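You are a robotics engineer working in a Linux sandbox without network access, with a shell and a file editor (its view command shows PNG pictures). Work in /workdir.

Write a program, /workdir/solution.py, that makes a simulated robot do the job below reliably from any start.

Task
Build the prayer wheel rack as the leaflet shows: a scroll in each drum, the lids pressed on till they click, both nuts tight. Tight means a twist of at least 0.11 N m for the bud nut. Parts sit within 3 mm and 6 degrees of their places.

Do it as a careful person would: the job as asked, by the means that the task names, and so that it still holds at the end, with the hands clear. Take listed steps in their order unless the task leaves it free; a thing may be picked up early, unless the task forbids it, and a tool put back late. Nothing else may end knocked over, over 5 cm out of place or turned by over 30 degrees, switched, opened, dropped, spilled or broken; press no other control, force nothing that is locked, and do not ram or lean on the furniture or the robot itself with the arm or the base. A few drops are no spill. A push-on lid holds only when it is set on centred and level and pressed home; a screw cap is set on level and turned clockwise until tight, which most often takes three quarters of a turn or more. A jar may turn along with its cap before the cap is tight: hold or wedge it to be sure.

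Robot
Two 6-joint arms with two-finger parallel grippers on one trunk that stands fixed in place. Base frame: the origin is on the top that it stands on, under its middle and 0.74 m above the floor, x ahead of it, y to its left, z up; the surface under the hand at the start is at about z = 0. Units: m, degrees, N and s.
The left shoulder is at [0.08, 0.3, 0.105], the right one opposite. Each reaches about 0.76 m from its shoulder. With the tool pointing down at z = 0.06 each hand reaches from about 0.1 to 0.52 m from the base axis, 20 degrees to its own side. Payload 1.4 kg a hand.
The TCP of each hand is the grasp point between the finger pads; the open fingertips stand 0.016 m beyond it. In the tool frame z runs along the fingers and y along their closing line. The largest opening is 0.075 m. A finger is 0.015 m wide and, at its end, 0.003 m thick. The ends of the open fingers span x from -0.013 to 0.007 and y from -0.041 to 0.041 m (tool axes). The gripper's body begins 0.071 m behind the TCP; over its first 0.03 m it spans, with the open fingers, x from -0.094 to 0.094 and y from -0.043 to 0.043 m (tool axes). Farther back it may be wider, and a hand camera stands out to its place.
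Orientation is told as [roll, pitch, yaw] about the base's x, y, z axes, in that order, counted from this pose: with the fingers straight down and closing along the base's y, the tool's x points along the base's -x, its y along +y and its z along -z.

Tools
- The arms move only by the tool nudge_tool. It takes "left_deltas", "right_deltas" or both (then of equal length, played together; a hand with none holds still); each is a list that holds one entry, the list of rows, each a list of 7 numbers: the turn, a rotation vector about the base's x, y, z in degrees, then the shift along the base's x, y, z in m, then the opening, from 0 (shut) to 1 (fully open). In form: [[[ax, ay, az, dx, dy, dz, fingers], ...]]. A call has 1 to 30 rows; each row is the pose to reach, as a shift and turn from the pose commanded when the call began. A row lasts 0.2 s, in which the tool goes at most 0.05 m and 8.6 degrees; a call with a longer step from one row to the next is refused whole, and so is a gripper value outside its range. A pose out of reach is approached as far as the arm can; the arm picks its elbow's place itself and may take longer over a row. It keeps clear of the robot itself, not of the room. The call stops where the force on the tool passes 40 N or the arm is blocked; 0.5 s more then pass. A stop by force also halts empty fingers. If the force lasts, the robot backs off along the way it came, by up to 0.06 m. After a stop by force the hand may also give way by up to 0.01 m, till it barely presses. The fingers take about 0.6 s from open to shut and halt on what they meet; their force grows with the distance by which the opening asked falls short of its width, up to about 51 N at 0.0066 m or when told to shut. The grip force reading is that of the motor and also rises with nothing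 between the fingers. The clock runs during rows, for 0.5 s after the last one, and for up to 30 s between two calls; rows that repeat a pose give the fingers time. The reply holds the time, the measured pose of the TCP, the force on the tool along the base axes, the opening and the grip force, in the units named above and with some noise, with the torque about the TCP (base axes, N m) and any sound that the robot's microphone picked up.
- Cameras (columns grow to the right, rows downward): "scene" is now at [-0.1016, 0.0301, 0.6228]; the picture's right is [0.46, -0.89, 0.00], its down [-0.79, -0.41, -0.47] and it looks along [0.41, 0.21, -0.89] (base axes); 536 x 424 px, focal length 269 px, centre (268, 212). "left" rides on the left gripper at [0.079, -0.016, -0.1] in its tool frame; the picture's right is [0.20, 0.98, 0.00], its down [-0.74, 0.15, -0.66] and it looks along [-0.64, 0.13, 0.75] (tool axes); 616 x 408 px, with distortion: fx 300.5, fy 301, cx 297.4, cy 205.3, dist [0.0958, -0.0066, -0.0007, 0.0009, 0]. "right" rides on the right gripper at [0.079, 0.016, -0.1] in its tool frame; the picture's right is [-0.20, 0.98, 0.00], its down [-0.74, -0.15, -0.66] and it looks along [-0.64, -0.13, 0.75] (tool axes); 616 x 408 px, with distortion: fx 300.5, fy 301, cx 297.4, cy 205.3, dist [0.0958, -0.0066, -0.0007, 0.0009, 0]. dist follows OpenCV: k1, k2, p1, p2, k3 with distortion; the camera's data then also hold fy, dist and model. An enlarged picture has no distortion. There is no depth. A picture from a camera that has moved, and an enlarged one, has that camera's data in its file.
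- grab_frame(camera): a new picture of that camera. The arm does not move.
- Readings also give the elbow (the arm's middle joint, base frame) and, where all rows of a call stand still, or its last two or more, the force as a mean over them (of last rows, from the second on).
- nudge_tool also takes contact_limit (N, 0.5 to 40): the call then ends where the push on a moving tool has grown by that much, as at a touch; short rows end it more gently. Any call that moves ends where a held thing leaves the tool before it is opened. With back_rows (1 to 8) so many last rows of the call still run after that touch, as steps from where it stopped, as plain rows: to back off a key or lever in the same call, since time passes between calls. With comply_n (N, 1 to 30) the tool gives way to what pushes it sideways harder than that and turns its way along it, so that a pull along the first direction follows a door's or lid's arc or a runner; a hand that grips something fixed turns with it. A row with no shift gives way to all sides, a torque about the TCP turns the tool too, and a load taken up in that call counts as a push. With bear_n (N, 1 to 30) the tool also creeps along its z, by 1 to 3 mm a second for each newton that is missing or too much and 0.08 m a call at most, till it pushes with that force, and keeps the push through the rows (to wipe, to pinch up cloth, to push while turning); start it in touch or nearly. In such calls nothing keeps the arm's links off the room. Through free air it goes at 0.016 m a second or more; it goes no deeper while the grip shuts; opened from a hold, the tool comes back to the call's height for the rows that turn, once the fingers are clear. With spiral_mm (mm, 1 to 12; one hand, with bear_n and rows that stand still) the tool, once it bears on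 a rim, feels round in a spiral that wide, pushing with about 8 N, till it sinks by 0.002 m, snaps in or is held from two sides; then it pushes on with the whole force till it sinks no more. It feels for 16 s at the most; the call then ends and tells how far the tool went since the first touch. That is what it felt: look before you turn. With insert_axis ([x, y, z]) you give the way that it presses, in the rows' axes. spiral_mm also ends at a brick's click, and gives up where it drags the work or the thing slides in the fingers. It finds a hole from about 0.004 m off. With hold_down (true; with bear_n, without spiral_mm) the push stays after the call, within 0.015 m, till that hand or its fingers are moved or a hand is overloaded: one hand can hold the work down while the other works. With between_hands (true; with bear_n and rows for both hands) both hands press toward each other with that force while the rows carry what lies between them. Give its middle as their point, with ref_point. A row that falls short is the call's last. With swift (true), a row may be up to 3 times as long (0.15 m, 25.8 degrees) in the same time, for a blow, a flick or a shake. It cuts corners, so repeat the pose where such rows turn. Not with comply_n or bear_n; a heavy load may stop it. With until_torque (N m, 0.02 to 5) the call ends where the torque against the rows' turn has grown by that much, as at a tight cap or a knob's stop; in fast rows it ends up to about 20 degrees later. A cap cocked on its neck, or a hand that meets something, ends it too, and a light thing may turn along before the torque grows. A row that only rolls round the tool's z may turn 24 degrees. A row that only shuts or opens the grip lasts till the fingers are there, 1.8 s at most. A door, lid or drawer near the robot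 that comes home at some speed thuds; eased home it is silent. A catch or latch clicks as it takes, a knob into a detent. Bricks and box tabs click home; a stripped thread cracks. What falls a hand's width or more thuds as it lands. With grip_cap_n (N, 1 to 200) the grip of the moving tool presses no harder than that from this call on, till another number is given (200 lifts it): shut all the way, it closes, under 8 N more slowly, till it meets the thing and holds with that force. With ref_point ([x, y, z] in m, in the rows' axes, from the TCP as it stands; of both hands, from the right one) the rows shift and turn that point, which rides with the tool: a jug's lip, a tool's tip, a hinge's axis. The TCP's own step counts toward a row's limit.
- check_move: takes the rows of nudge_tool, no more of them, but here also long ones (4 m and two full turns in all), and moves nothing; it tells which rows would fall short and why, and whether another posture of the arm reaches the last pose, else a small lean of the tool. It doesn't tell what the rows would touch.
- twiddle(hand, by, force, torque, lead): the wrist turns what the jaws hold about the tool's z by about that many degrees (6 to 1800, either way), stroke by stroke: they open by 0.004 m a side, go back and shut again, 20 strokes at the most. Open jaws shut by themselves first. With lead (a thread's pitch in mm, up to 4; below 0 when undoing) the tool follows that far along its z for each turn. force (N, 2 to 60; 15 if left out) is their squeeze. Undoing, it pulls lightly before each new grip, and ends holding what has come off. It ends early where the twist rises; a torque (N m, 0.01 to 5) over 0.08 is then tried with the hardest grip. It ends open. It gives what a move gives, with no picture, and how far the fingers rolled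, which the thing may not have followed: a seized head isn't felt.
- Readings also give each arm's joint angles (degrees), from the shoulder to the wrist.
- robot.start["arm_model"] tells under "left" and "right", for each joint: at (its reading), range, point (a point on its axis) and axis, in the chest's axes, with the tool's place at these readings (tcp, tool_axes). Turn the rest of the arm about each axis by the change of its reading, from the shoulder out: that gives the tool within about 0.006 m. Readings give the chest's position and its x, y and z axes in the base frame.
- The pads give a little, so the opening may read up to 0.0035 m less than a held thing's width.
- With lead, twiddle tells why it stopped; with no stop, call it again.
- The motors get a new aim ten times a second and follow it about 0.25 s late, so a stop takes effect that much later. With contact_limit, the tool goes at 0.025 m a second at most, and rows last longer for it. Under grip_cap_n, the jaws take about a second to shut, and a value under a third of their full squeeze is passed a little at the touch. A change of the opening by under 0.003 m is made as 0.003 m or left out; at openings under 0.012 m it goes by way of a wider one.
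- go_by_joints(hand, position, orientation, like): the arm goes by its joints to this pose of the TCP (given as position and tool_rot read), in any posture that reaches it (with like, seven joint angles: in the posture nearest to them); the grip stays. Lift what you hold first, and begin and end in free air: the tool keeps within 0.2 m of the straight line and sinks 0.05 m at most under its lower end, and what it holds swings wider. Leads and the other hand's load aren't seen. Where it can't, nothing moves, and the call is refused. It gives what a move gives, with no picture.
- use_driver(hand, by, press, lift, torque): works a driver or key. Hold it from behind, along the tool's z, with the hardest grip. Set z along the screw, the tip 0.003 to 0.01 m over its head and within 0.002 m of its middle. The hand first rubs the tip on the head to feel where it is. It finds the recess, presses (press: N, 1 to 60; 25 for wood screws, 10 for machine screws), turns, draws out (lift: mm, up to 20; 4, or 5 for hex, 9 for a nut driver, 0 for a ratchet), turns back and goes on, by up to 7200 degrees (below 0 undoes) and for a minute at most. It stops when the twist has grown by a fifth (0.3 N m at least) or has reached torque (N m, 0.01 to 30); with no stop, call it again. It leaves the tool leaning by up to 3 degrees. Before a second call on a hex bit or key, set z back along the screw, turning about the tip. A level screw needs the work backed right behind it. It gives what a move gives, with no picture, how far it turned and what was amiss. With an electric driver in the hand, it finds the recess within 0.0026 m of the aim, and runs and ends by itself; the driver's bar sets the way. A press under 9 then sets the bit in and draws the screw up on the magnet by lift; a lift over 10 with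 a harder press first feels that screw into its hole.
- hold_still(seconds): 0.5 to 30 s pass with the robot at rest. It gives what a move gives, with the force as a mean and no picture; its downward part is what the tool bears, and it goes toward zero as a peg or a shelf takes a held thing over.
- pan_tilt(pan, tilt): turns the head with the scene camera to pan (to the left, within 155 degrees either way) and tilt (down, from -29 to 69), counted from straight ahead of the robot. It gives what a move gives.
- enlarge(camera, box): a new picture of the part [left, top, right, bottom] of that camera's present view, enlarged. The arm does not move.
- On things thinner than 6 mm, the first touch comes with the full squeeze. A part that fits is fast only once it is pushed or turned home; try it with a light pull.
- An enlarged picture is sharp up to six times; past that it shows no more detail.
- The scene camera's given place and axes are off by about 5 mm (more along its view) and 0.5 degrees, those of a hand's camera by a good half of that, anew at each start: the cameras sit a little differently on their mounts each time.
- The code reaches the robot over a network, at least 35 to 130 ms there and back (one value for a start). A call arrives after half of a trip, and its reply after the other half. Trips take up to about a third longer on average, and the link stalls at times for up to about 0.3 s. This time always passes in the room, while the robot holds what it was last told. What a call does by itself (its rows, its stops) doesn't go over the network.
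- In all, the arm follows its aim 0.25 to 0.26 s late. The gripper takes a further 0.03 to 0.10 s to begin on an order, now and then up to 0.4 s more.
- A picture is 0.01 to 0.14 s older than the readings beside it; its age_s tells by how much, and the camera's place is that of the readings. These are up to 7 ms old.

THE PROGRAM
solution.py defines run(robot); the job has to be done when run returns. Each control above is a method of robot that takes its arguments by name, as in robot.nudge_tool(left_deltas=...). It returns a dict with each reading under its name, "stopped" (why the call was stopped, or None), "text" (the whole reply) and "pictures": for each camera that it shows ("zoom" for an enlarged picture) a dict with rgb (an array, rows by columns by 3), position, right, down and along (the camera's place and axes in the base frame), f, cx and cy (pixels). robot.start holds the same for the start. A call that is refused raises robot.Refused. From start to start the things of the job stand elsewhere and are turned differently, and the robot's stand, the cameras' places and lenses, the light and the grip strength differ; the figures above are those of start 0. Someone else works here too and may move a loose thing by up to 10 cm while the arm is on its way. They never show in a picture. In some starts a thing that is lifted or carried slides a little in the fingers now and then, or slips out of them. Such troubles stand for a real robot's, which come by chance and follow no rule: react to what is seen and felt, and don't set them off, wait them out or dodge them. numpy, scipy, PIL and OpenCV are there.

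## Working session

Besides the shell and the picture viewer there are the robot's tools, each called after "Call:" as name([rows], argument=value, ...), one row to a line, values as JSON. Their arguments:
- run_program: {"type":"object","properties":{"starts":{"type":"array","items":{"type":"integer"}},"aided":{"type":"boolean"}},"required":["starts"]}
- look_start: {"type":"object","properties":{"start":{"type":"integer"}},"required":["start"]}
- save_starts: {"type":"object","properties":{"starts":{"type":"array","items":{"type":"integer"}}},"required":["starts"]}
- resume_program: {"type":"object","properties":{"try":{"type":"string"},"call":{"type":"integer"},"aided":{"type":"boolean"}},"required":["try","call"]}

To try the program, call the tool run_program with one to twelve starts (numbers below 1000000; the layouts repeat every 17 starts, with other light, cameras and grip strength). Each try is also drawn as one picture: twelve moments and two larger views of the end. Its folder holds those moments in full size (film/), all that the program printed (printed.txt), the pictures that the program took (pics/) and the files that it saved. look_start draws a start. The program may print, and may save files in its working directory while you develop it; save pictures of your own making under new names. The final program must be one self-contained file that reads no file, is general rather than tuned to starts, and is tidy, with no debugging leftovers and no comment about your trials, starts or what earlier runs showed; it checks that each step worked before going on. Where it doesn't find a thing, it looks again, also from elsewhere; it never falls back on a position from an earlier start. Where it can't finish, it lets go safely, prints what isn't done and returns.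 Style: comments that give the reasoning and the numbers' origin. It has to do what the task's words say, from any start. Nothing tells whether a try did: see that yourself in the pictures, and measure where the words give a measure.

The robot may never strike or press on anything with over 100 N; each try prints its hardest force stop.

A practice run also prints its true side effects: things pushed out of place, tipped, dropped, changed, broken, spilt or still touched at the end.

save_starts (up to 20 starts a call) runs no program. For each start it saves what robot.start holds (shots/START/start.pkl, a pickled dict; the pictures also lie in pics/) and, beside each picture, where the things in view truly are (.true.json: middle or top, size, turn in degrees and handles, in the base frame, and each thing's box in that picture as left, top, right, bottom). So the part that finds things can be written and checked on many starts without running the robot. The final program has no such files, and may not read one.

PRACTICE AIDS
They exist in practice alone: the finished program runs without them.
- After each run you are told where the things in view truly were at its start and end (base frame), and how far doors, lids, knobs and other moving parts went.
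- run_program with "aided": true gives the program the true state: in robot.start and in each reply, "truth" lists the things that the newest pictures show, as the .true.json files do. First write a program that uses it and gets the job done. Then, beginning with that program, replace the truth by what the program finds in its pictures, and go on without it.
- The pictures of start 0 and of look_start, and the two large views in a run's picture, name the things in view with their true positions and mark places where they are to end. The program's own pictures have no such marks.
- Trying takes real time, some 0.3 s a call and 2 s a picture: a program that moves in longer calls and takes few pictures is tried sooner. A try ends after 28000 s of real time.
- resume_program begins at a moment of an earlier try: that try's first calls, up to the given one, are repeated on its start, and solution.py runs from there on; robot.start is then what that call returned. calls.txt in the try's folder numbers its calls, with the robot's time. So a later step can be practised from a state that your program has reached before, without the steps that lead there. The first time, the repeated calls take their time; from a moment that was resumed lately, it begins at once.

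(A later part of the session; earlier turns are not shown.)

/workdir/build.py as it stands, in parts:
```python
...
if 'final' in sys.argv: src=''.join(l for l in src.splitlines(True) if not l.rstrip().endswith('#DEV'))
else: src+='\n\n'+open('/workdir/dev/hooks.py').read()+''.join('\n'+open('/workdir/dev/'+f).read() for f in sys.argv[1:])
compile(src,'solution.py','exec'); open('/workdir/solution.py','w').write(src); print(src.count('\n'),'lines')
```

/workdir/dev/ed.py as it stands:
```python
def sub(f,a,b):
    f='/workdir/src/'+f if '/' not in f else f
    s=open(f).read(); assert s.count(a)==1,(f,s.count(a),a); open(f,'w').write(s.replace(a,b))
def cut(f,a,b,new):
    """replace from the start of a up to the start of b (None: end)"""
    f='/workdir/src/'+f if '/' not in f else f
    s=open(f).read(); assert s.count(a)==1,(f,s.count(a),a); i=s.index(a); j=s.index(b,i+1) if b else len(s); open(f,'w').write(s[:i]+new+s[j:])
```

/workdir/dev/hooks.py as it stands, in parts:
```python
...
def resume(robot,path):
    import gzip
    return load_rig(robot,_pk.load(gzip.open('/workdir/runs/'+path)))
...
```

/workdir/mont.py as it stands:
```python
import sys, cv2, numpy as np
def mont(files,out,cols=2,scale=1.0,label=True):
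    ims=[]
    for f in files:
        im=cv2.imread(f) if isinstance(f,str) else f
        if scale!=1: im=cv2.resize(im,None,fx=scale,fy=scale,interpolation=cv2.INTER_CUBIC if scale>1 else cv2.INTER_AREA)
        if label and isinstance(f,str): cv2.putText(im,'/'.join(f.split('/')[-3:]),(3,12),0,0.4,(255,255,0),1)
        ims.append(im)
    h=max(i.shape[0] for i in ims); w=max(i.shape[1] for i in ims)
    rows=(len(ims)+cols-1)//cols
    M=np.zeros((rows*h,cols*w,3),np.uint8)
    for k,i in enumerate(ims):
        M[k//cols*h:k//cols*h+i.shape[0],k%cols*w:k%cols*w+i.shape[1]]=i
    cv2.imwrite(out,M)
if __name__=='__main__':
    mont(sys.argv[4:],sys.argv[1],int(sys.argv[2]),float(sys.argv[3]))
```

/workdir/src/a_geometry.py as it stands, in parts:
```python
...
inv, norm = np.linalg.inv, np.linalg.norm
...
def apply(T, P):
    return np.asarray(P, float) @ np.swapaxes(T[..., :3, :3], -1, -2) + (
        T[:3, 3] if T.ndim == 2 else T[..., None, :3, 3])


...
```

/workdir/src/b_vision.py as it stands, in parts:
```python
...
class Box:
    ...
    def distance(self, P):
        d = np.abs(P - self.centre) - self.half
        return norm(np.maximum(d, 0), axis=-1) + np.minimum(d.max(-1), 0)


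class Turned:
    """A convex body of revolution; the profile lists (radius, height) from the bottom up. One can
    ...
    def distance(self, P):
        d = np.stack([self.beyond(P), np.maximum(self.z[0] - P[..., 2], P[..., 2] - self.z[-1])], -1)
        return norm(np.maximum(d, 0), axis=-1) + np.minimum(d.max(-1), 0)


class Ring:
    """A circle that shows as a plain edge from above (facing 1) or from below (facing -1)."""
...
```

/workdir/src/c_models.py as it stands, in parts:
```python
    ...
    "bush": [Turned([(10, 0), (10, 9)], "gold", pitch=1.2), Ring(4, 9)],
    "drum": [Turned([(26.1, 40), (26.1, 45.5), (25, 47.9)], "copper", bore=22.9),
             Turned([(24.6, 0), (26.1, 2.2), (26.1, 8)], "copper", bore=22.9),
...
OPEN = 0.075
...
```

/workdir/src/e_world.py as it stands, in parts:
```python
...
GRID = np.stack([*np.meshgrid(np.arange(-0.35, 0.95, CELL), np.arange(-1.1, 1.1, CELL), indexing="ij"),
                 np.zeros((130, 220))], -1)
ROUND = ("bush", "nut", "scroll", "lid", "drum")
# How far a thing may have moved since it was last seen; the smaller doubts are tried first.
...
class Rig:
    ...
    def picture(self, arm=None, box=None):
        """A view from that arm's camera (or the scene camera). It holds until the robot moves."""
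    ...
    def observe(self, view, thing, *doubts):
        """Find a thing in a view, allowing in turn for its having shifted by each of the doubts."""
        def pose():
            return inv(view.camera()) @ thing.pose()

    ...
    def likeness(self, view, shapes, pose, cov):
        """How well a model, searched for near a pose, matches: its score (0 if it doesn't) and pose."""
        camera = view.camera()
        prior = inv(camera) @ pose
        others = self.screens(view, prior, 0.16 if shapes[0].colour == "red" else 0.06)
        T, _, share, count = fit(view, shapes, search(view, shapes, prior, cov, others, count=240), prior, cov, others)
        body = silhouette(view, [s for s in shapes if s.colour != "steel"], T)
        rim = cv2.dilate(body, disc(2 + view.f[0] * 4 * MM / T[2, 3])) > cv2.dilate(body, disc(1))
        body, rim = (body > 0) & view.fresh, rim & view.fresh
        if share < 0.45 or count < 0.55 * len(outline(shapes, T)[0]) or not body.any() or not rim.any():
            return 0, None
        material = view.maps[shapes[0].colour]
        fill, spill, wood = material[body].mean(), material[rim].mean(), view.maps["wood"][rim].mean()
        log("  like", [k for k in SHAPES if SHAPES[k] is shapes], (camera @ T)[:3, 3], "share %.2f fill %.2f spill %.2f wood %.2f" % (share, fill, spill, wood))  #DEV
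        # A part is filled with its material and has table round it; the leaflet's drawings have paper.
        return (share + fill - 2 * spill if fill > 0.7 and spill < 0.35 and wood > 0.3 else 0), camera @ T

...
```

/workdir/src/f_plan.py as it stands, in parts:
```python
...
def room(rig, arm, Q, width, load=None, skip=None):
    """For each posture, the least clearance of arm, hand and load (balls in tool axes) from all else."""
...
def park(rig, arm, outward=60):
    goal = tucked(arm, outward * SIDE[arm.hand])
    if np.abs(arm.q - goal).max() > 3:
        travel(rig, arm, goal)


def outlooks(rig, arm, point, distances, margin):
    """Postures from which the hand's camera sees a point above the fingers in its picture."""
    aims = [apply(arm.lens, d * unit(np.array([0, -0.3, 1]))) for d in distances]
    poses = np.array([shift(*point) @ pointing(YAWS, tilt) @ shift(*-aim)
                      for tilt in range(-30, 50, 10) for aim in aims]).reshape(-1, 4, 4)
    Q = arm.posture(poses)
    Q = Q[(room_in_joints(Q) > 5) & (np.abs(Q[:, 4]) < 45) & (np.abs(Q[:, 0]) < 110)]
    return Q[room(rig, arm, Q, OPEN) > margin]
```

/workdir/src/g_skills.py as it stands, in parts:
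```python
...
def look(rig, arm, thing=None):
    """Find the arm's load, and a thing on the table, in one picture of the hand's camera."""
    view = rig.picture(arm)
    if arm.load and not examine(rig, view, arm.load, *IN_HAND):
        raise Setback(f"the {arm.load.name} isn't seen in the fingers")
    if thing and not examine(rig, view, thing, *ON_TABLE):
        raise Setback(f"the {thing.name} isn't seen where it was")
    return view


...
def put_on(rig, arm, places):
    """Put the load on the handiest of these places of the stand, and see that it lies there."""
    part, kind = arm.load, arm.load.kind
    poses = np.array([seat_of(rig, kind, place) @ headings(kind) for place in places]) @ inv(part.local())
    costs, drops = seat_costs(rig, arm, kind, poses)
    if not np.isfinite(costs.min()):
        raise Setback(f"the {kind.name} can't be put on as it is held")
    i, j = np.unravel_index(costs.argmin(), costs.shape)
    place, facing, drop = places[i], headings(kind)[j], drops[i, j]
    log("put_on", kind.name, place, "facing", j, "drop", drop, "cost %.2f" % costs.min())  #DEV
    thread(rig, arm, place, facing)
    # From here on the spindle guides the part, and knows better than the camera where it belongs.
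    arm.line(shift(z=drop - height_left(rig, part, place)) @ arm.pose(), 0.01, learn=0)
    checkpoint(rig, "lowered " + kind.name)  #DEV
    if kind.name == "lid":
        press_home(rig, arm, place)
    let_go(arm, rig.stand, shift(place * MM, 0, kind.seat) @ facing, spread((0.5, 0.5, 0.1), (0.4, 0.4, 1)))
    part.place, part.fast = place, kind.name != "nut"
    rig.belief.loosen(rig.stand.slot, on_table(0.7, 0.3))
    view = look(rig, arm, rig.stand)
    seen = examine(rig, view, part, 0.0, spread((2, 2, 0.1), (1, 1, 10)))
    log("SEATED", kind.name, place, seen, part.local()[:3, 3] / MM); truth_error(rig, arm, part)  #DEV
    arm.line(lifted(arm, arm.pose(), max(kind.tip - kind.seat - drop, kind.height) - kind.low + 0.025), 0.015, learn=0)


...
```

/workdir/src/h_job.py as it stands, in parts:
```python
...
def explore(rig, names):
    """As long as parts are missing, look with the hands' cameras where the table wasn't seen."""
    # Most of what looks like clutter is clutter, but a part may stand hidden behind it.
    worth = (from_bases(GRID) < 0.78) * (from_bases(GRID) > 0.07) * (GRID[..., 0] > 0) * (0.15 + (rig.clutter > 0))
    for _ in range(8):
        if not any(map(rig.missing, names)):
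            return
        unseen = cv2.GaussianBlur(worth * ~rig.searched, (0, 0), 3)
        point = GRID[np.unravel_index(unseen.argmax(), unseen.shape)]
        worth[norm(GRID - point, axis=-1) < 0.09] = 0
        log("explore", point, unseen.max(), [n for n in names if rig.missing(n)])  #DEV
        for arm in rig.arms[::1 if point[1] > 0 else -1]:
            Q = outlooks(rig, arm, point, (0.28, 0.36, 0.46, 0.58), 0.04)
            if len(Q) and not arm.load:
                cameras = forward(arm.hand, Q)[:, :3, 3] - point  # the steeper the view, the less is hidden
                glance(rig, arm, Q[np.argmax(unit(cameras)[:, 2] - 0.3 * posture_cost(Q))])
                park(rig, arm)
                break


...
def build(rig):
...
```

Call:
run_program(starts=[1,3], aided=true)

```text
start 1: the program crashed; ended at 649 s after 591 calls; force stops 0; side effects: none; picture: runs/015_start1/film.png
truly, at the start (base frame, m): wheel stand middle [0.276, 0.07, 0.066], turned -90.0 degrees; wheel drum middle [0.201, 0.335, 0.024], turned -49.0 degrees; paper scroll middle [0.401, 0.543, 0.019], turned 147.0 degrees; bearing bush middle [0.118, 0.113, 0.005], turned 10.0 degrees; wheel drum middle [0.11, 0.483, 0.024], turned 135.0 degrees; paper scroll middle [0.273, -0.276, 0.019], turned 119.0 degrees; bearing bush middle [0.126, -0.015, 0.005], turned -129.0 degrees; wheel drum middle [0.198, -0.161, 0.024], turned 4.0 degrees; paper scroll middle [0.202, -0.349, 0.019], turned 65.0 degrees; top rail middle [0.195, 0.059, 0.008], turned -89.0 degrees; drum lid middle [0.375, 0.128, 0.013], turned -180.0 degrees; drum lid middle [0.334, -0.166, 0.013], turned -34.0 degrees; drum lid middle [0.517, -0.254, 0.013], turned -170.0 degrees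; bud nut middle [0.408, 0.439, 0.014], turned -23.0 degrees; bud nut middle [0.403, -0.193, 0.014], turned -98.0 degrees; lid middle [0.545, -0.53, 0.104], turned -90.0 degrees
truly, at the end (base frame, m): wheel stand middle [0.276, 0.07, 0.066], turned -90.0 degrees; bearing bush middle [0.276, 0.07, 0.031], turned -60.0 degrees; wheel drum middle [0.275, 0.146, 0.059], turned -174.0 degrees; paper scroll middle [0.273, -0.276, 0.019], turned 119.0 degrees; wheel drum middle [0.276, -0.006, 0.059], turned 70.0 degrees; paper scroll middle [0.202, -0.349, 0.019], turned 65.0 degrees; top rail middle [0.195, 0.059, 0.008], turned -89.0 degrees; drum lid middle [0.375, 0.128, 0.013], turned -180.0 degrees; drum lid middle [0.334, -0.166, 0.013], turned -34.0 degrees; drum lid middle [0.517, -0.254, 0.013], turned -170.0 degrees; bud nut middle [0.403, -0.193, 0.014], turned -98.0 degrees; lid middle [0.545, -0.53, 0.104], turned -90.0 degrees; cinnabar jar middle [0.545, -0.53, 0.054], turned -90.0 degrees
Traceback (most recent call last):
  File "solution.py", line 1716, in run
    build(rig)
    ~~~~~^^^^^
  File "solution.py", line 1703, in build
    advance(rig, kind, setbacks)
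    ~~~~~~~^^^^^^^^^^^^^^^^^^^^^
  File "solution.py", line 1656, in advance
    raise Setback(f"no {kind.name} is to be found")
<run_path>.Setback: no drum is to be found

start 3: the program crashed; ended at 40 s after 42 calls; force stops 0; side effects: none; picture: runs/015_start3/film.png
truly, at the start (base frame, m): wheel stand middle [0.297, -0.235, 0.066], turned -90.0 degrees; bearing bush middle [0.376, -0.192, 0.005], turned 137.0 degrees; wheel drum middle [0.355, -0.027, 0.024], turned -137.0 degrees; paper scroll middle [0.342, 0.115, 0.019], turned -10.0 degrees; bearing bush middle [0.435, -0.002, 0.005], turned -71.0 degrees; wheel drum middle [0.469, -0.187, 0.024], turned 49.0 degrees; paper scroll middle [0.096, -0.165, 0.019], turned 37.0 degrees; bearing bush middle [0.171, -0.484, 0.005], turned -59.0 degrees; wheel drum middle [0.101, -0.489, 0.024], turned -111.0 degrees; paper scroll middle [0.409, -0.489, 0.019], turned 164.0 degrees; top rail middle [0.207, -0.225, 0.008], turned -95.0 degrees; drum lid middle [0.171, 0.084, 0.013], turned 148.0 degrees; drum lid middle [0.357, -0.587, 0.013], turned -15.0 degrees; drum lid middle [0.252, -0.664, 0.013], turned -65.0 degrees; bud nut middle [0.057, -0.061, 0.014], turned 114.0 degrees; bud nut middle [0.15, -0.672, 0.014], turned 157.0 degrees
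truly, at the end (base frame, m): wheel stand middle [0.297, -0.235, 0.066], turned -90.0 degrees; bearing bush middle [0.376, -0.192, 0.005], turned 137.0 degrees; wheel drum middle [0.355, -0.027, 0.024], turned -137.0 degrees; paper scroll middle [0.342, 0.115, 0.019], turned -10.0 degrees; bearing bush middle [0.435, -0.002, 0.005], turned -71.0 degrees; wheel drum middle [0.469, -0.187, 0.024], turned 49.0 degrees; paper scroll middle [0.096, -0.165, 0.019], turned 37.0 degrees; bearing bush middle [0.171, -0.484, 0.005], turned -59.0 degrees; paper scroll middle [0.409, -0.489, 0.019], turned 164.0 degrees; top rail middle [0.207, -0.225, 0.008], turned -95.0 degrees; drum lid middle [0.171, 0.084, 0.013], turned 148.0 degrees; drum lid middle [0.357, -0.587, 0.013], turned -15.0 degrees; drum lid middle [0.252, -0.664, 0.013], turned -65.0 degrees; bud nut middle [0.057, -0.061, 0.014], turned 114.0 degrees; bud nut middle [0.15, -0.672, 0.014], turned 157.0 degrees
Traceback (most recent call last):
  File "solution.py", line 1714, in run
    prepare(rig)
    ~~~~~~~^^^^^
  File "solution.py", line 1627, in prepare
    visited.append(Q[np.argmax(np.minimum(novelty, 70) - 0.1 * norm(Q - arm.q, axis=1))])
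                     ~~~~~~~~~^^^^^^^^^^^^^^^^^^^^^^^^^^^^^^^^^^^^^^^^^^^^^^^^^^^^^^^^^
ValueError: attempt to get argmax of an empty sequence
```

```bash
cd /workdir; grep -h "found\|explore\|SETBACK\|ERR\|threaded\|SEATED\|gone" runs/015_start1/log.txt | sed 's/  */ /g' | cut -c1-130 | head -70; grep -h "like drum\|like \['drum" runs/015_start1/log.txt | cut -c1-150 | head -20; grep "found\|travel\|BAD" runs/015_start3/log.txt | cut -c1-150; python mont.py /tmp/m.png 2 1 runs/015_start1/map.png
```

```text
 7 10.3 found stand [0.2718 0.0767 0. ] 90.55105944541651
 8 10.3 found rail [0.1913 0.065 0. ] 91.66309140929388
 9 10.3 found lid [0.3673 0.1345 0. ] -0.00046149966873038377
 10 10.3 found drum [ 0.1935 -0.1548 0. ] 0.007299093820714048
 11 10.3 found lid [ 0.3276 -0.1592 0. ] 1.3972846788248207e-05
 12 10.3 found scroll [ 0.2668 -0.2685 0. ] 0.00084420068765174
 13 10.3 found lid [ 0.5082 -0.2452 0. ] 8.532212794581515e-05
 15 10.3 found bush [0.1112 0.1195 0. ] 1.9571058932036205e-05
 18 10.3 found bush [ 0.1192 -0.0079 -0. ] -0.00019109948615103387
 21 10.3 found nut [ 0.3954 -0.1851 0. ] 0.0004529806993602098
 22 10.3 found bush [ 0.3417 0.0546 -0. ] 9.332188964172106e-05
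 38 23.8 found drum [0.1985 0.3384 0.0001] -0.00460057853899297
 39 23.8 found scroll [ 0.2038 -0.3467 0. ] 0.0008470395566819337
 40 23.8 found scroll [0.3961 0.5447 0. ] 3.365086492051256e-05
 45 23.8 found nut [0.4036 0.4419 0. ] 0.000264086947061151
 91 75.8 explore [0.39 0.88 0. ] 1.1495610762377568 ['drum']
 94 81.4 explore [0.21 0.55 0. ] 1.08182999399283 ['drum']
 98 85.8 explore [0.28 0.05 0. ] 1.0049326943317125 ['drum']
 103 98.6 explore [0.28 0.18 0. ] 0.8300197162008394 ['drum']
 107 109.3 explore [0.11 0.4 0. ] 0.798031026491637 ['drum']
 113 124.0 explore [0.29 0.82 0. ] 0.7538097507165488 ['drum']
 116 128.9 explore [0.5 0.9 0. ] 0.6600874995753407 ['drum']
 120 134.5 explore [0.02 0.01 0. ] 0.6313310445657275 ['drum']
 150 177.4 ERR bush view -1.5 lat 0.2 up 0.9 dist 139 | z 1.4 true [276. -7. 128.] stand [0.276, 0.07, 0.066] 
 153 179.5 threaded bush 0 0 [ 0.19 -0.29 -0.13 0.01 -0.51 -6.84]
 153 179.5 ERR bush view -1.6 lat -0.2 up 0.8 dist 139 | z 1.4 true [277. -7. 115.] stand [0.276, 0.07, 0.066] 
 156 183.6 SETBACK the stand isn't seen where it was
 220 233.2 ERR bush view -1.2 lat 0.3 up 1.5 dist 140 | z 1.9 true [275. 146. 125.] stand [0.276, 0.07, 0.066] 
 223 235.3 threaded bush 0 0 [ 0.11 0.35 -0.05 -0. 0.05 -8.81]
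 223 235.3 ERR bush view -0.7 lat 0.5 up 1.1 dist 140 | z 1.3 true [276. 146. 113.] stand [0.276, 0.07, 0.066] 
 227 239.4 SEATED bush 76 True [76.1 -0.23 27.12]
 227 239.4 ERR bush view -0.4 lat 0.2 up 0.6 dist 144 | z 0.7 true [276. 146. 31.] stand [0.276, 0.07, 0.066] 
 253 266.6 ERR bush view -0.5 lat 0.1 up 1.0 dist 139 | z 1.1 true [276. 70. 127.] stand [0.276, 0.07, 0.066] 
 256 269.2 threaded bush 0 0 [ 0.02 0.03 0.06 0.25 0.38 -8.5 ]
 256 269.2 ERR bush view -0.1 lat 0.3 up 0.7 dist 139 | z 0.7 true [276. 70. 114.] stand [0.276, 0.07, 0.066] 
 260 273.2 SEATED bush 0 True [ 0.38 0.19 26.94]
 260 273.2 ERR bush view -0.4 lat 0.4 up 0.5 dist 145 | z 0.6 true [276. 70. 31.] stand [0.276, 0.07, 0.066] 
 283 299.4 ERR drum view -3.3 lat 0.4 up 1.2 dist 145 | z 2.9 true [277. -5. 144.] stand [0.276, 0.07, 0.066] 
 286 301.6 threaded drum 0 0 [ -0.15 0.44 -0.04 -1.87 0.65 -10.41]
 286 301.6 ERR drum view -3.5 lat 0.6 up 1.1 dist 145 | z 3.0 true [277. -6. 129.] stand [0.276, 0.07, 0.066] 
 290 305.6 SEATED drum -76 True [-75.82 0.9 36.1 ]
 290 305.6 ERR drum view -0.9 lat 0.6 up 0.8 dist 144 | z 1.1 true [276. -6. 59.] stand [0.276, 0.07, 0.066] 
 320 339.4 ERR drum view -3.5 lat 0.9 up 0.2 dist 145 | z 2.7 true [276. 143. 145.] stand [0.276, 0.07, 0.066] 
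 323 341.6 threaded drum 0 0 [ 0.45 0.05 -0.19 -1.73 -0.86 -5.72]
 323 341.6 ERR drum view -3.9 lat -0.1 up -0.0 dist 145 | z 2.8 true [276. 145. 134.] stand [0.276, 0.07, 0.066] 
 327 346.0 SEATED drum 76 True [76. 0.61 36.89]
 327 346.0 ERR drum view -1.4 lat 0.2 up 0.9 dist 147 | z 1.7 true [275. 146. 59.] stand [0.276, 0.07, 0.066] 
 328 348.7 SETBACK no drum is to be found
 374 364.1 explore [ 0.22 -0.52 0. ] 1.1076813338208906 ['drum']
 382 376.2 explore [0.22 0.56 0. ] 1.0957925615983188 ['drum']
 388 380.8 explore [0.28 0.05 0. ] 0.967951219065146 ['drum']
 392 392.6 explore [ 0.12 -0.4 0. ] 0.8364688180148641 ['drum']
 398 407.9 explore [0.12 0.4 0. ] 0.8136543005983342 ['drum']
 403 421.3 explore [0.29 0.19 0. ] 0.7248487195012507 ['drum']
 407 430.8 explore [0.02 0. 0. ] 0.6542136464021726 ['drum']
 412 446.1 explore [0.19 0.14 0. ] 0.4707835539351759 ['drum']
 416 456.9 SETBACK no drum is to be found
 454 469.3 explore [ 0.22 -0.52 0. ] 1.110409381148953 ['drum']
 460 476.1 explore [0.22 0.56 0. ] 1.0982505913644036 ['drum']
 466 480.6 explore [0.28 0.04 0. ] 0.9808001887989225 ['drum']
 471 494.1 explore [ 0.61 -0.67 0. ] 0.9021167539899366 ['drum']
 483 503.6 explore [ 0.12 -0.4 0. ] 0.8396189956611577 ['drum']
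 489 518.9 explore [0.11 0.4 0. ] 0.8275183685877315 ['drum']
 495 533.4 explore [0.29 0.18 0. ] 0.815545421733259 ['drum']
 499 543.6 explore [0.02 0. 0. ] 0.6542136464021726 ['drum']
 505 559.3 SETBACK no drum is to be found
 543 569.0 explore [ 0.36 -0.71 0. ] 1.13939444054467 ['drum']
 547 578.7 explore [ 0.22 -0.52 0. ] 1.1087966533470859 ['drum']
 553 583.7 explore [0.22 0.56 0. ] 1.095671103718718 ['drum']
 559 588.4 explore [0.28 0.05 0. ] 0.9735961992968514 ['drum']
  10   10.3   like ['drum'] [ 0.1891 -0.1543  0.0087] share 0.73 fill 0.82 spill 0.01 wood 0.98
  38   23.8   like ['drum'] [0.196  0.3349 0.0069] share 0.74 fill 0.85 spill 0.01 wood 0.98
  58   32.6   like ['drum'] [0.1072 0.4855 0.0006] share 0.75 fill 0.63 spill 0.00 wood 0.95
 194  206.5   like ['drum'] [0.1078 0.4846 0.0006] share 0.75 fill 0.66 spill 0.00 wood 0.96
 334  354.6   like ['drum'] [0.1076 0.4846 0.0008] share 0.73 fill 0.65 spill 0.00 wood 0.96
 452  469.3   like ['drum'] [0.1078 0.4853 0.0002] share 0.74 fill 0.66 spill 0.00 wood 0.94
 509  559.3   like ['drum'] [0.1074 0.4851 0.0005] share 0.74 fill 0.67 spill 0.00 wood 0.94
   7    9.6 found stand [ 0.3021 -0.2319 -0.    ] 89.94889353690665
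   8    9.6 found rail [ 0.2117 -0.2213  0.    ] 84.97493416605494
   9    9.6 found lid [0.1746 0.0884 0.    ] -0.007464269786646265
  10    9.6 found scroll [0.3455 0.119  0.    ] -0.0001497338799511214
  11    9.6 found drum [ 0.3568 -0.0249  0.    ] 0.002931638525172013
  12    9.6 found scroll [ 0.0976 -0.1635  0.    ] 0.0024183670102921047
  13    9.6 found drum [ 0.4714 -0.1838 -0.    ] 0.003878267246713178
  15    9.6 found nut [ 0.0596 -0.0605  0.    ] 0.00010459172099335325
  16    9.6 found scroll [ 0.414  -0.4865  0.    ] -7.102797886955679e-05
  18    9.6 found bush [0.4378 0.0004 0.    ] 8.086523541031843e-05
  19    9.6 found nut [ 0.1548 -0.6711  0.    ] -6.619300327253121e-05
  20    9.6 found bush [ 0.3788 -0.1901  0.    ] -8.23313222692108e-06
  26   18.3 found lid [ 0.3607 -0.5853  0.    ] 0.0010359764116690763
  34   22.4 travel left way 0 of 16 rows 21 room 0.064 [-37.   -16.21  93.52  72.9  -28.04 -39.4 ]
  36   28.5 travel left way 0 of 16 rows 11 room 0.110 [-66.26  24.08  61.93  63.04  -0.71  -5.07]
  38   31.8 travel left way 0 of 16 rows 11 room 0.083 [-90.45 -19.88  97.    65.62  21.33  24.3 ]
  41   35.2 travel left way 0 of 16 rows 27 room 0.064 [ 60.   -16.38  99.02  75.37   0.    -0.  ]
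```

```bash
cd /workdir && python - <<'EOF'
import sys; sys.path.insert(0,'/workdir/dev')
from ed import *
cut('c_models.py','    "drum": [','    "scroll"','''    "drum": [Turned([(26.7, 40.3), (26.7, 45.7), (25.6, 48.2)], "copper", bore=23.4),
             Turned([(25.2, 0), (26.7, 2.2), (26.7, 8)], "copper", bore=23.4),
             Turned([(25.6, 8), (25.6, 40.3)], "copper", bore=23.4), Ring(23.4, 48.2)],
''')
sub('e_world.py','fill > 0.7 and','fill > 0.55 and')
sub('f_plan.py','''    return Q[room(rig, arm, Q, OPEN) > margin]''','''    clear = room(rig, arm, Q, OPEN)
    return Q[clear > np.clip(0.75 * clear.max(initial=0), 0.02, margin)]''')
sub('g_skills.py','''    view = look(rig, arm, rig.stand)
    seen =''','''    view = rig.picture(arm)
    rig.observe(view, rig.stand)
    seen =''')
sub('h_job.py','''    for _ in range(8):
''','''    for thing in rig.things:
        worth[thing.shapes[0].distance(apply(inv(thing.pose()), GRID)) < 0.015] = 0
    for _ in range(8):
''')
sub('h_job.py','''(GRID[..., 0] > 0) *''','''(GRID[..., 0] > 0.03) *''')
EOF
grep -n "^ 15[5-6] " runs/015_start1/log.txt | cut -c1-200; grep CHECKPOINT runs/015_start1/log.txt | head -20 | tr '\n' ';'
cat > dev/x_res.py <<'EOF'
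def run(robot):
    rig=resume(robot,'RUN/ck/CALL.pkl.gz')
    build(rig)
    for arm in rig.arms: park(rig,arm)
EOF
cat > res <<'EOF'
#!/bin/bash
sed "s/RUN/$1/; s/CALL/$2/" /workdir/dev/${3:-x_res.py} > /workdir/dev/x_tmp.py; cd /workdir; python build.py x_tmp.py
EOF
chmod +x res; python build.py
```

```text
215: 156  183.6 fit stand left BAD share 0.46 n 163 maha 0.2 d [-0.03 -0.01 -0.06 -0.17  0.74 -0.13] sd [0.2042 0.4005 0.339 ] f 300 swell -0.04
216: 156  183.6 fit stand left BAD share 0.46 n 163 maha 0.1 d [-0.04 -0.01 -0.05 -0.16  0.75 -0.13] sd [0.2139 0.4222 0.3506] f 300 swell 0.10
217: 156  183.6 fit stand left BAD share 0.47 n 163 maha 0.0 d [-0.04 -0.01 -0.03 -0.14  0.79 -0.12] sd [0.216  0.4238 0.3512] f 300 swell -0.09
218: 156  183.6 SETBACK the stand isn't seen where it was
 125  150.1 CHECKPOINT bush real 159; 150  177.4 CHECKPOINT hover bush real 194; 154  182.6 CHECKPOINT lowered bush real 201; 198  206.5 CHECKPOINT bush real 245; 220  233.2 CHECKPOINT hover bush real 278; 224  238.3 CHECKPOINT lowered bush real 285; 228  242.8 CHECKPOINT bush real 292; 253  266.6 CHECKPOINT hover bush real 326; 257  272.2 CHECKPOINT lowered bush real 334; 261  276.2 CHECKPOINT drum real 339; 283  299.4 CHECKPOINT hover drum real 372; 287  304.6 CHECKPOINT lowered drum real 383; 291  308.4 CHECKPOINT drum real 388; 320  339.4 CHECKPOINT hover drum real 430; 324  344.7 CHECKPOINT lowered drum real 443; 328  348.7 CHECKPOINT drum real 449; 416  456.9 CHECKPOINT drum real 565; 505  559.3 CHECKPOINT drum real 681; 591  649.1 CHECKPOINT drum real 784;1786 lines
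```

Call:
run_program(starts=[1,3], aided=true)

```text
start 1: the program crashed; ended at 478 s after 496 calls; force stops 0; side effects: pw lid is still touched; picture: runs/016_start1/film.png
truly, at the start (base frame, m): wheel stand middle [0.276, 0.07, 0.066], turned -90.0 degrees; wheel drum middle [0.201, 0.335, 0.024], turned -49.0 degrees; paper scroll middle [0.401, 0.543, 0.019], turned 147.0 degrees; bearing bush middle [0.118, 0.113, 0.005], turned 10.0 degrees; wheel drum middle [0.11, 0.483, 0.024], turned 135.0 degrees; paper scroll middle [0.273, -0.276, 0.019], turned 119.0 degrees; bearing bush middle [0.126, -0.015, 0.005], turned -129.0 degrees; wheel drum middle [0.198, -0.161, 0.024], turned 4.0 degrees; paper scroll middle [0.202, -0.349, 0.019], turned 65.0 degrees; top rail middle [0.195, 0.059, 0.008], turned -89.0 degrees; drum lid middle [0.375, 0.128, 0.013], turned -180.0 degrees; drum lid middle [0.334, -0.166, 0.013], turned -34.0 degrees; drum lid middle [0.517, -0.254, 0.013], turned -170.0 degrees; bud nut middle [0.408, 0.439, 0.014], turned -23.0 degrees; bud nut middle [0.403, -0.193, 0.014], turned -98.0 degrees; lid middle [0.545, -0.53, 0.104], turned -90.0 degrees
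truly, at the end (base frame, m): wheel stand middle [0.276, 0.07, 0.066], turned -90.0 degrees; wheel drum middle [0.276, 0.145, 0.059], turned -174.0 degrees; wheel drum middle [0.276, 0.069, 0.059], turned -26.0 degrees; wheel drum middle [0.276, -0.006, 0.059], turned -2.0 degrees; paper scroll middle [0.277, -0.006, 0.057], turned 100.0 degrees; top rail middle [0.195, 0.059, 0.008], turned -89.0 degrees; drum lid middle [0.276, 0.146, 0.09], turned -138.0 degrees; drum lid middle [0.276, 0.069, 0.09], turned -40.0 degrees; drum lid middle [0.517, -0.254, 0.013], turned -170.0 degrees; bud nut middle [0.403, -0.193, 0.014], turned -98.0 degrees; leaflet middle [0.559, 0.048, 0.133], turned -92.0 degrees; lid middle [0.545, -0.53, 0.104], turned -90.0 degrees; cinnabar jar middle [0.545, -0.53, 0.054], turned -90.0 degrees
Traceback (most recent call last):
  File "solution.py", line 1720, in run
    build(rig)
    ~~~~~^^^^^
  File "solution.py", line 1707, in build
    advance(rig, kind, setbacks)
    ~~~~~~~^^^^^^^^^^^^^^^^^^^^^
  File "solution.py", line 1666, in advance
    put_on(rig, arm, [place])
    ~~~~~~^^^^^^^^^^^^^^^^^^^
  File "solution.py", line 1522, in put_on
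    press_home(rig, arm, place)
    ~~~~~~~~~~^^^^^^^^^^^^^^^^^
  File "solution.py", line 1543, in press_home
    look(rig, arm, rig.stand)
    ~~~~^^^^^^^^^^^^^^^^^^^^^
  File "solution.py", line 1378, in look
    if arm.load and not examine(rig, view, arm.load, *IN_HAND):
                        ~~~~~~~^^^^^^^^^^^^^^^^^^^^^^^^^^^^^^^
  File "solution.py", line 1371, in examine
    rig.observe(rig.closer(view, middle, 0.042 if thing.name == "drum" else 0.03), thing)
    ~~~~~~~~~~~^^^^^^^^^^^^^^^^^^^^^^^^^^^^^^^^^^^^^^^^^^^^^^^^^^^^^^^^^^^^^^^^^^^^^^^^^^
  File "solution.py", line 956, in observe
    found = self.measure(view, thing.shapes, pose, np.r_[view.slots, thing.slots()], others, doubt)
  File "solution.py", line 941, in measure
    start = search(view, shapes, prior, 2 * cov, others, seed)
  File "solution.py", line 377, in search
    rng, root, colour = np.random.default_rng(seed), np.linalg.cholesky(cov), shapes[0].colour
                                                     ~~~~~~~~~~~~~~~~~~^^^^^
numpy.linalg.LinAlgError: Matrix is not positive definite

start 3: the program crashed; ended at 36 s after 41 calls; force stops 0; side effects: none; picture: runs/016_start3/film.png
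truly, at the start (base frame, m): wheel stand middle [0.297, -0.235, 0.066], turned -90.0 degrees; bearing bush middle [0.376, -0.192, 0.005], turned 137.0 degrees; wheel drum middle [0.355, -0.027, 0.024], turned -137.0 degrees; paper scroll middle [0.342, 0.115, 0.019], turned -10.0 degrees; bearing bush middle [0.435, -0.002, 0.005], turned -71.0 degrees; wheel drum middle [0.469, -0.187, 0.024], turned 49.0 degrees; paper scroll middle [0.096, -0.165, 0.019], turned 37.0 degrees; bearing bush middle [0.171, -0.484, 0.005], turned -59.0 degrees; wheel drum middle [0.101, -0.489, 0.024], turned -111.0 degrees; paper scroll middle [0.409, -0.489, 0.019], turned 164.0 degrees; top rail middle [0.207, -0.225, 0.008], turned -95.0 degrees; drum lid middle [0.171, 0.084, 0.013], turned 148.0 degrees; drum lid middle [0.357, -0.587, 0.013], turned -15.0 degrees; drum lid middle [0.252, -0.664, 0.013], turned -65.0 degrees; bud nut middle [0.057, -0.061, 0.014], turned 114.0 degrees; bud nut middle [0.15, -0.672, 0.014], turned 157.0 degrees
truly, at the end (base frame, m): wheel stand middle [0.297, -0.235, 0.066], turned -90.0 degrees; bearing bush middle [0.376, -0.192, 0.005], turned 137.0 degrees; wheel drum middle [0.355, -0.027, 0.024], turned -137.0 degrees; paper scroll middle [0.342, 0.115, 0.019], turned -10.0 degrees; bearing bush middle [0.435, -0.002, 0.005], turned -71.0 degrees; wheel drum middle [0.469, -0.187, 0.024], turned 49.0 degrees; paper scroll middle [0.096, -0.165, 0.019], turned 37.0 degrees; bearing bush middle [0.171, -0.484, 0.005], turned -59.0 degrees; wheel drum middle [0.101, -0.489, 0.024], turned -111.0 degrees; paper scroll middle [0.409, -0.489, 0.019], turned 164.0 degrees; top rail middle [0.207, -0.225, 0.008], turned -95.0 degrees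; drum lid middle [0.171, 0.084, 0.013], turned 148.0 degrees; drum lid middle [0.357, -0.587, 0.013], turned -15.0 degrees; drum lid middle [0.252, -0.664, 0.013], turned -65.0 degrees; bud nut middle [0.057, -0.061, 0.014], turned 114.0 degrees; bud nut middle [0.15, -0.672, 0.014], turned 157.0 degrees
Traceback (most recent call last):
  File "solution.py", line 1718, in run
    prepare(rig)
    ~~~~~~~^^^^^
  File "solution.py", line 1640, in prepare
    park(rig, arm)
    ~~~~^^^^^^^^^^
  File "solution.py", line 1347, in park
    travel(rig, arm, goal)
    ~~~~~~^^^^^^^^^^^^^^^^
  File "solution.py", line 1340, in travel
    raise Setback(f"no clear way for the {arm.hand} arm")
<run_path>.Setback: no clear way for the left arm
```

```bash
cd /workdir; grep -h "explore\|SETBACK\|ERR\|threaded\|SEATED\|gone\|press\|TEXT\|grip \|held\|put_on\|BAD" runs/016_start1/log.txt | sed 's/  */ /g; s/ stand \[0.276, 0.07, 0.066\]//' | cut -c1-170 | awk '$1>215'; echo; grep "travel\|BAD\|calib" runs/016_start3/log.txt | cut -c1-200
```

```text
 226 227.8 ERR drum view -1.0 lat 1.0 up 0.6 dist 144 | z 1.1 true [276. 69. 148.] 
 229 230.0 threaded drum 0 0 [ 0.11 0.06 0.1 -0.05 -0.48 -10.71]
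 229 230.0 ERR drum view -0.9 lat 0.9 up 0.5 dist 144 | z 0.9 true [276. 69. 131.] 
 233 235.0 SEATED drum 0 True [-0.28 0.03 35.64]
 233 235.0 ERR drum view -1.0 lat 0.4 up 0.2 dist 144 | z 0.8 true [276. 69. 59.] 
 244 249.4 grip drum 0.051
 247 251.2 held drum [-0.09 0.07 -0. -0.75 -0.05 0.58]
 247 251.2 put_on drum 76 facing 17 drop 0.0 cost 0.34
 253 259.2 ERR drum view -1.4 lat 0.8 up -0.5 dist 145 | z 0.6 true [275. 144. 145.] 
 256 261.5 threaded drum 0 0 [ 0.19 0. -0. 0.08 -0.53 -7.85]
 256 261.5 ERR drum view -0.8 lat 0.7 up -0.3 dist 145 | z 0.4 true [275. 145. 134.] 
 260 265.8 SEATED drum 76 True [76.35 1.33 35.73]
 260 265.8 ERR drum view -1.7 lat -1.5 up -1.5 dist 145 | z 0.2 true [276. 145. 59.] 
 271 283.2 grip scroll 0.0356
 274 284.9 held scroll [-0.18 1.19 -0. -0.23 -0.36 0.52]
 274 284.9 put_on scroll 76 facing 20 drop 0.033 cost 2.28
 283 294.7 ERR scroll view -3.4 lat 1.0 up 0.2 dist 145 | z 2.2 true [277. 144. 139.] 
 286 296.8 threaded scroll 0 0 [-0.18 -0.02 0.09 -1.38 -1.21 -9.49]
 286 296.8 ERR scroll view -3.2 lat 0.4 up -0.3 dist 145 | z 1.7 true [276. 145. 125.] 
 290 300.4 SEATED scroll 76 True [75.55 0.03 39.92]
 290 300.4 ERR scroll view -1.6 lat -0.1 up -0.6 dist 167 | z 0.7 true [276. 145. 57.] 
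 304 317.4 grip scroll 0.0375
 307 319.3 held scroll [-0.45 0.83 0. -0.13 -0.38 -0.29]
 307 319.3 put_on scroll 0 facing 19 drop 0.033 cost 2.20
 316 328.0 ERR scroll view -3.0 lat 0.9 up 1.5 dist 142 | z 2.4 true [277. 68. 140.] 
 319 330.1 threaded scroll 0 0 [-0.01 0.45 0.36 -1.5 0.01 -9.52]
 319 330.1 ERR scroll view -2.2 lat 0.3 up 0.9 dist 142 | z 1.6 true [277. 70. 126.] 
 323 333.3 SEATED scroll 0 True [ 0.29 -0.29 39.27]
 323 333.3 ERR scroll view -0.7 lat -1.1 up 0.7 dist 154 | z 0.9 true [277. 71. 57.] 
 330 342.4 fit scroll left BAD share 0.41 n 94 maha 0.7 d [-0.07 0.13 -0. -0.01 -0.15 0. ] sd [0.0991 0.3272 0.1338] f 846 swell -0.05
 334 347.2 grip scroll 0.0365
 337 349.0 held scroll [-0.6 1.13 0. -1.24 -0.55 0.24]
 337 349.0 put_on scroll -76 facing 18 drop 0.033 cost 2.24
 349 359.8 ERR scroll view -1.9 lat 1.3 up 1.2 dist 139 | z 1.5 true [278. -7. 141.] 
 352 361.9 threaded scroll 0 0 [-0.29 0.79 0.05 -1.02 -0. -9.43]
 352 361.9 ERR scroll view -1.8 lat 0.9 up 1.4 dist 139 | z 1.8 true [278. -7. 126.] 
 355 365.1 fit scroll left BAD share 0.71 n 12 maha 0.5 d [ 0.03 -0.01 -0. 0.02 0.08 0.68] sd [0.47 0.3899 0.2447] f 300 swell 0.03
 356 365.1 SEATED scroll -76 True [-75.41 -0.09 48.94]
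 356 365.1 ERR scroll view -2.4 lat 0.9 up 10.4 dist 146 | z 10.6 true [277. -6. 57.] 
 373 381.2 grip lid 0.0165
 374 383.3 SETBACK the left arm fell short
 378 386.8 TEXT go_by_joints 
 418 403.9 put_on lid 0 facing 19 drop 0.0 cost 0.56
 424 415.4 ERR lid view -4.7 lat -0.3 up 0.1 dist 141 | z 2.8 true [280. 68. 133.] 
 427 417.7 threaded lid 0 0 [ 0.08 -1.57 0.18 0.23 0.34 1.69]
 427 417.7 ERR lid view -4.2 lat 0.4 up -0.2 dist 141 | z 2.3 true [279. 68. 131.] 
 436 423.7 ERR lid view -4.7 lat 0.2 up 0.0 dist 141 | z 2.9 true [280. 66. 134.] 
 439 425.8 threaded lid 2 0 [-0.1 -1.27 -0.17 1.53 -0.82 1.69]
 439 425.8 ERR lid view -3.7 lat -0.0 up 0.2 dist 141 | z 2.3 true [279. 67. 131.] 
 448 431.8 ERR lid view -4.6 lat 0.2 up 1.0 dist 141 | z 3.5 true [277. 69. 133.] 
 451 433.9 threaded lid -2 0 [-0.07 0.07 -0.07 -2.98 -0.11 -9.5 ]
 451 433.9 ERR lid view -4.8 lat -0.2 up 0.3 dist 141 | z 3.2 true [277. 70. 119.] 
 453 437.3 press 8 [-1.7, -1.8, 13.2] left 0.001368157843128201 ['stopped', 'text', 'clock', 'chest position', 'chest axes', 'head pan, tilt', 'truth', 'pictures']
 454 438.6 TEXT nudge_tool left joints allow a turn about the tool's z of: [130.0, -120.0] | heard: snap
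 454 438.6 press 16 [-2.5, 0.5, 19.3] left -0.0003929194878458664 ['stopped', 'text', 'clock', 'chest position', 'chest axes', 'head pan, tilt', 'heard', 'truth', 'pictur
 455 439.8 press 23 [-0.9, 0.0, 24.3] left -0.005581143958121773 ['stopped', 'text', 'clock', 'chest position', 'chest axes', 'head pan, tilt', 'truth', 'pictures']
 456 441.0 press 29 [-0.6, -2.3, 31.1] left -0.006081771522430404 ['stopped', 'text', 'clock', 'chest position', 'chest axes', 'head pan, tilt', 'truth', 'pictures']
 459 442.5 pressed 0.002205570861010392
 459 442.5 ERR lid view -5.0 lat 0.0 up -0.4 dist 141 | z 2.7 true [277. 69. 90.] 
 462 445.0 SEATED lid 0 True [ 0.56 1.26 79.09]
 462 445.0 ERR lid view -3.0 lat 0.6 up 0.6 dist 142 | z 2.2 true [276. 69. 90.] 
 473 456.4 grip lid 0.0165
 476 458.3 held lid [-0.33 0.07 0. 0.95 -0.54 0.1 ]
 476 458.3 put_on lid 76 facing 20 drop 0.0 cost 0.46
 485 466.3 ERR lid view -5.1 lat -0.3 up 0.7 dist 144 | z 3.6 true [279. 146. 133.] 
 488 468.4 threaded lid 0 0 [-0.3 0.3 0.15 -2.83 -0.48 -7.89]
 488 468.4 ERR lid view -5.1 lat -0.3 up 0.8 dist 143 | z 3.7 true [276. 146. 120.] 
 490 471.9 press 8 [0.9, -1.7, 10.3] left 0.0028578023418436987 ['stopped', 'text', 'clock', 'chest position', 'chest axes', 'head pan, tilt', 'truth', 'pictures']
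 491 473.1 TEXT nudge_tool left joints allow a turn about the tool's z of: [130.0, -120.0] | heard: snap
 491 473.1 press 16 [1.6, -2.3, 16.9] left 0.0009154640408180342 ['stopped', 'text', 'clock', 'chest position', 'chest axes', 'head pan, tilt', 'heard', 'truth', 'picture
 492 474.4 press 23 [1.0, -0.2, 19.4] left -0.004406253572526456 ['stopped', 'text', 'clock', 'chest position', 'chest axes', 'head pan, tilt', 'truth', 'pictures']
 493 475.6 press 29 [-0.5, -0.2, 22.8] left -0.0058673594447501976 ['stopped', 'text', 'clock', 'chest position', 'chest axes', 'head pan, tilt', 'truth', 'pictures']
 495 477.0 fit lid left BAD share 0.47 n 98 maha 15.2 d [-0.1 0.2 0. 0.33 0.1 0.65] sd [0.2031 0.0983 0.1618] f 300 swell 0.33

  33   22.4 travel left way 0 of 16 rows 21 room 0.064 [-37.04 -16.29  93.6   72.9  -28.02 -39.36]
  35   28.5 calib left zero [-0.36 -0.72  0.16  1.61 -2.01  0.43] sag [ 0.2  -0.02  0.13  0.03] offset [ 7.84 13.12 -1.04] play [ 0.02 -0.01 -0.    0.01  0.   -0.  ] drift [0.0464 0.413  0.1901]
  35   28.5 travel left way 0 of 16 rows 11 room 0.115 [-55.83  34.82  44.56  75.67 -16.64 -36.32]
  37   31.7 calib left zero [ 0.63  0.11 -1.22  2.23 -2.68 -0.55] sag [ 2.26 -0.38  0.92  0.56] offset [ 4.58  9.53 -5.28] play [ 0.02  0.01 -0.05 -0.09 -0.09 -0.05] drift [ 1.54 -1.81 -0.69]
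  37   31.7 travel left way 0 of 16 rows 6 room 0.084 [-77.68  29.26  51.79  70.5   16.85  26.26]
  39   35.0 calib left zero [ 1.4   0.87 -1.4   1.99 -3.19 -1.38] sag [1.81 0.1  1.4  0.92] offset [-0.45  7.75 -2.84] play [ 0.04  0.06  0.01 -0.   -0.05  0.05] drift [ 0.32 -1.51 -0.69]
  41   35.0 travel left way 4 of 16 rows 33 room -0.052 [ 60.   -16.38  99.02  75.37   0.    -0.  ]
```

View /workdir/runs/016_start3/map.png

```text
The path /workdir/runs/016_start3/map.png does not exist. Please provide a valid path.
```

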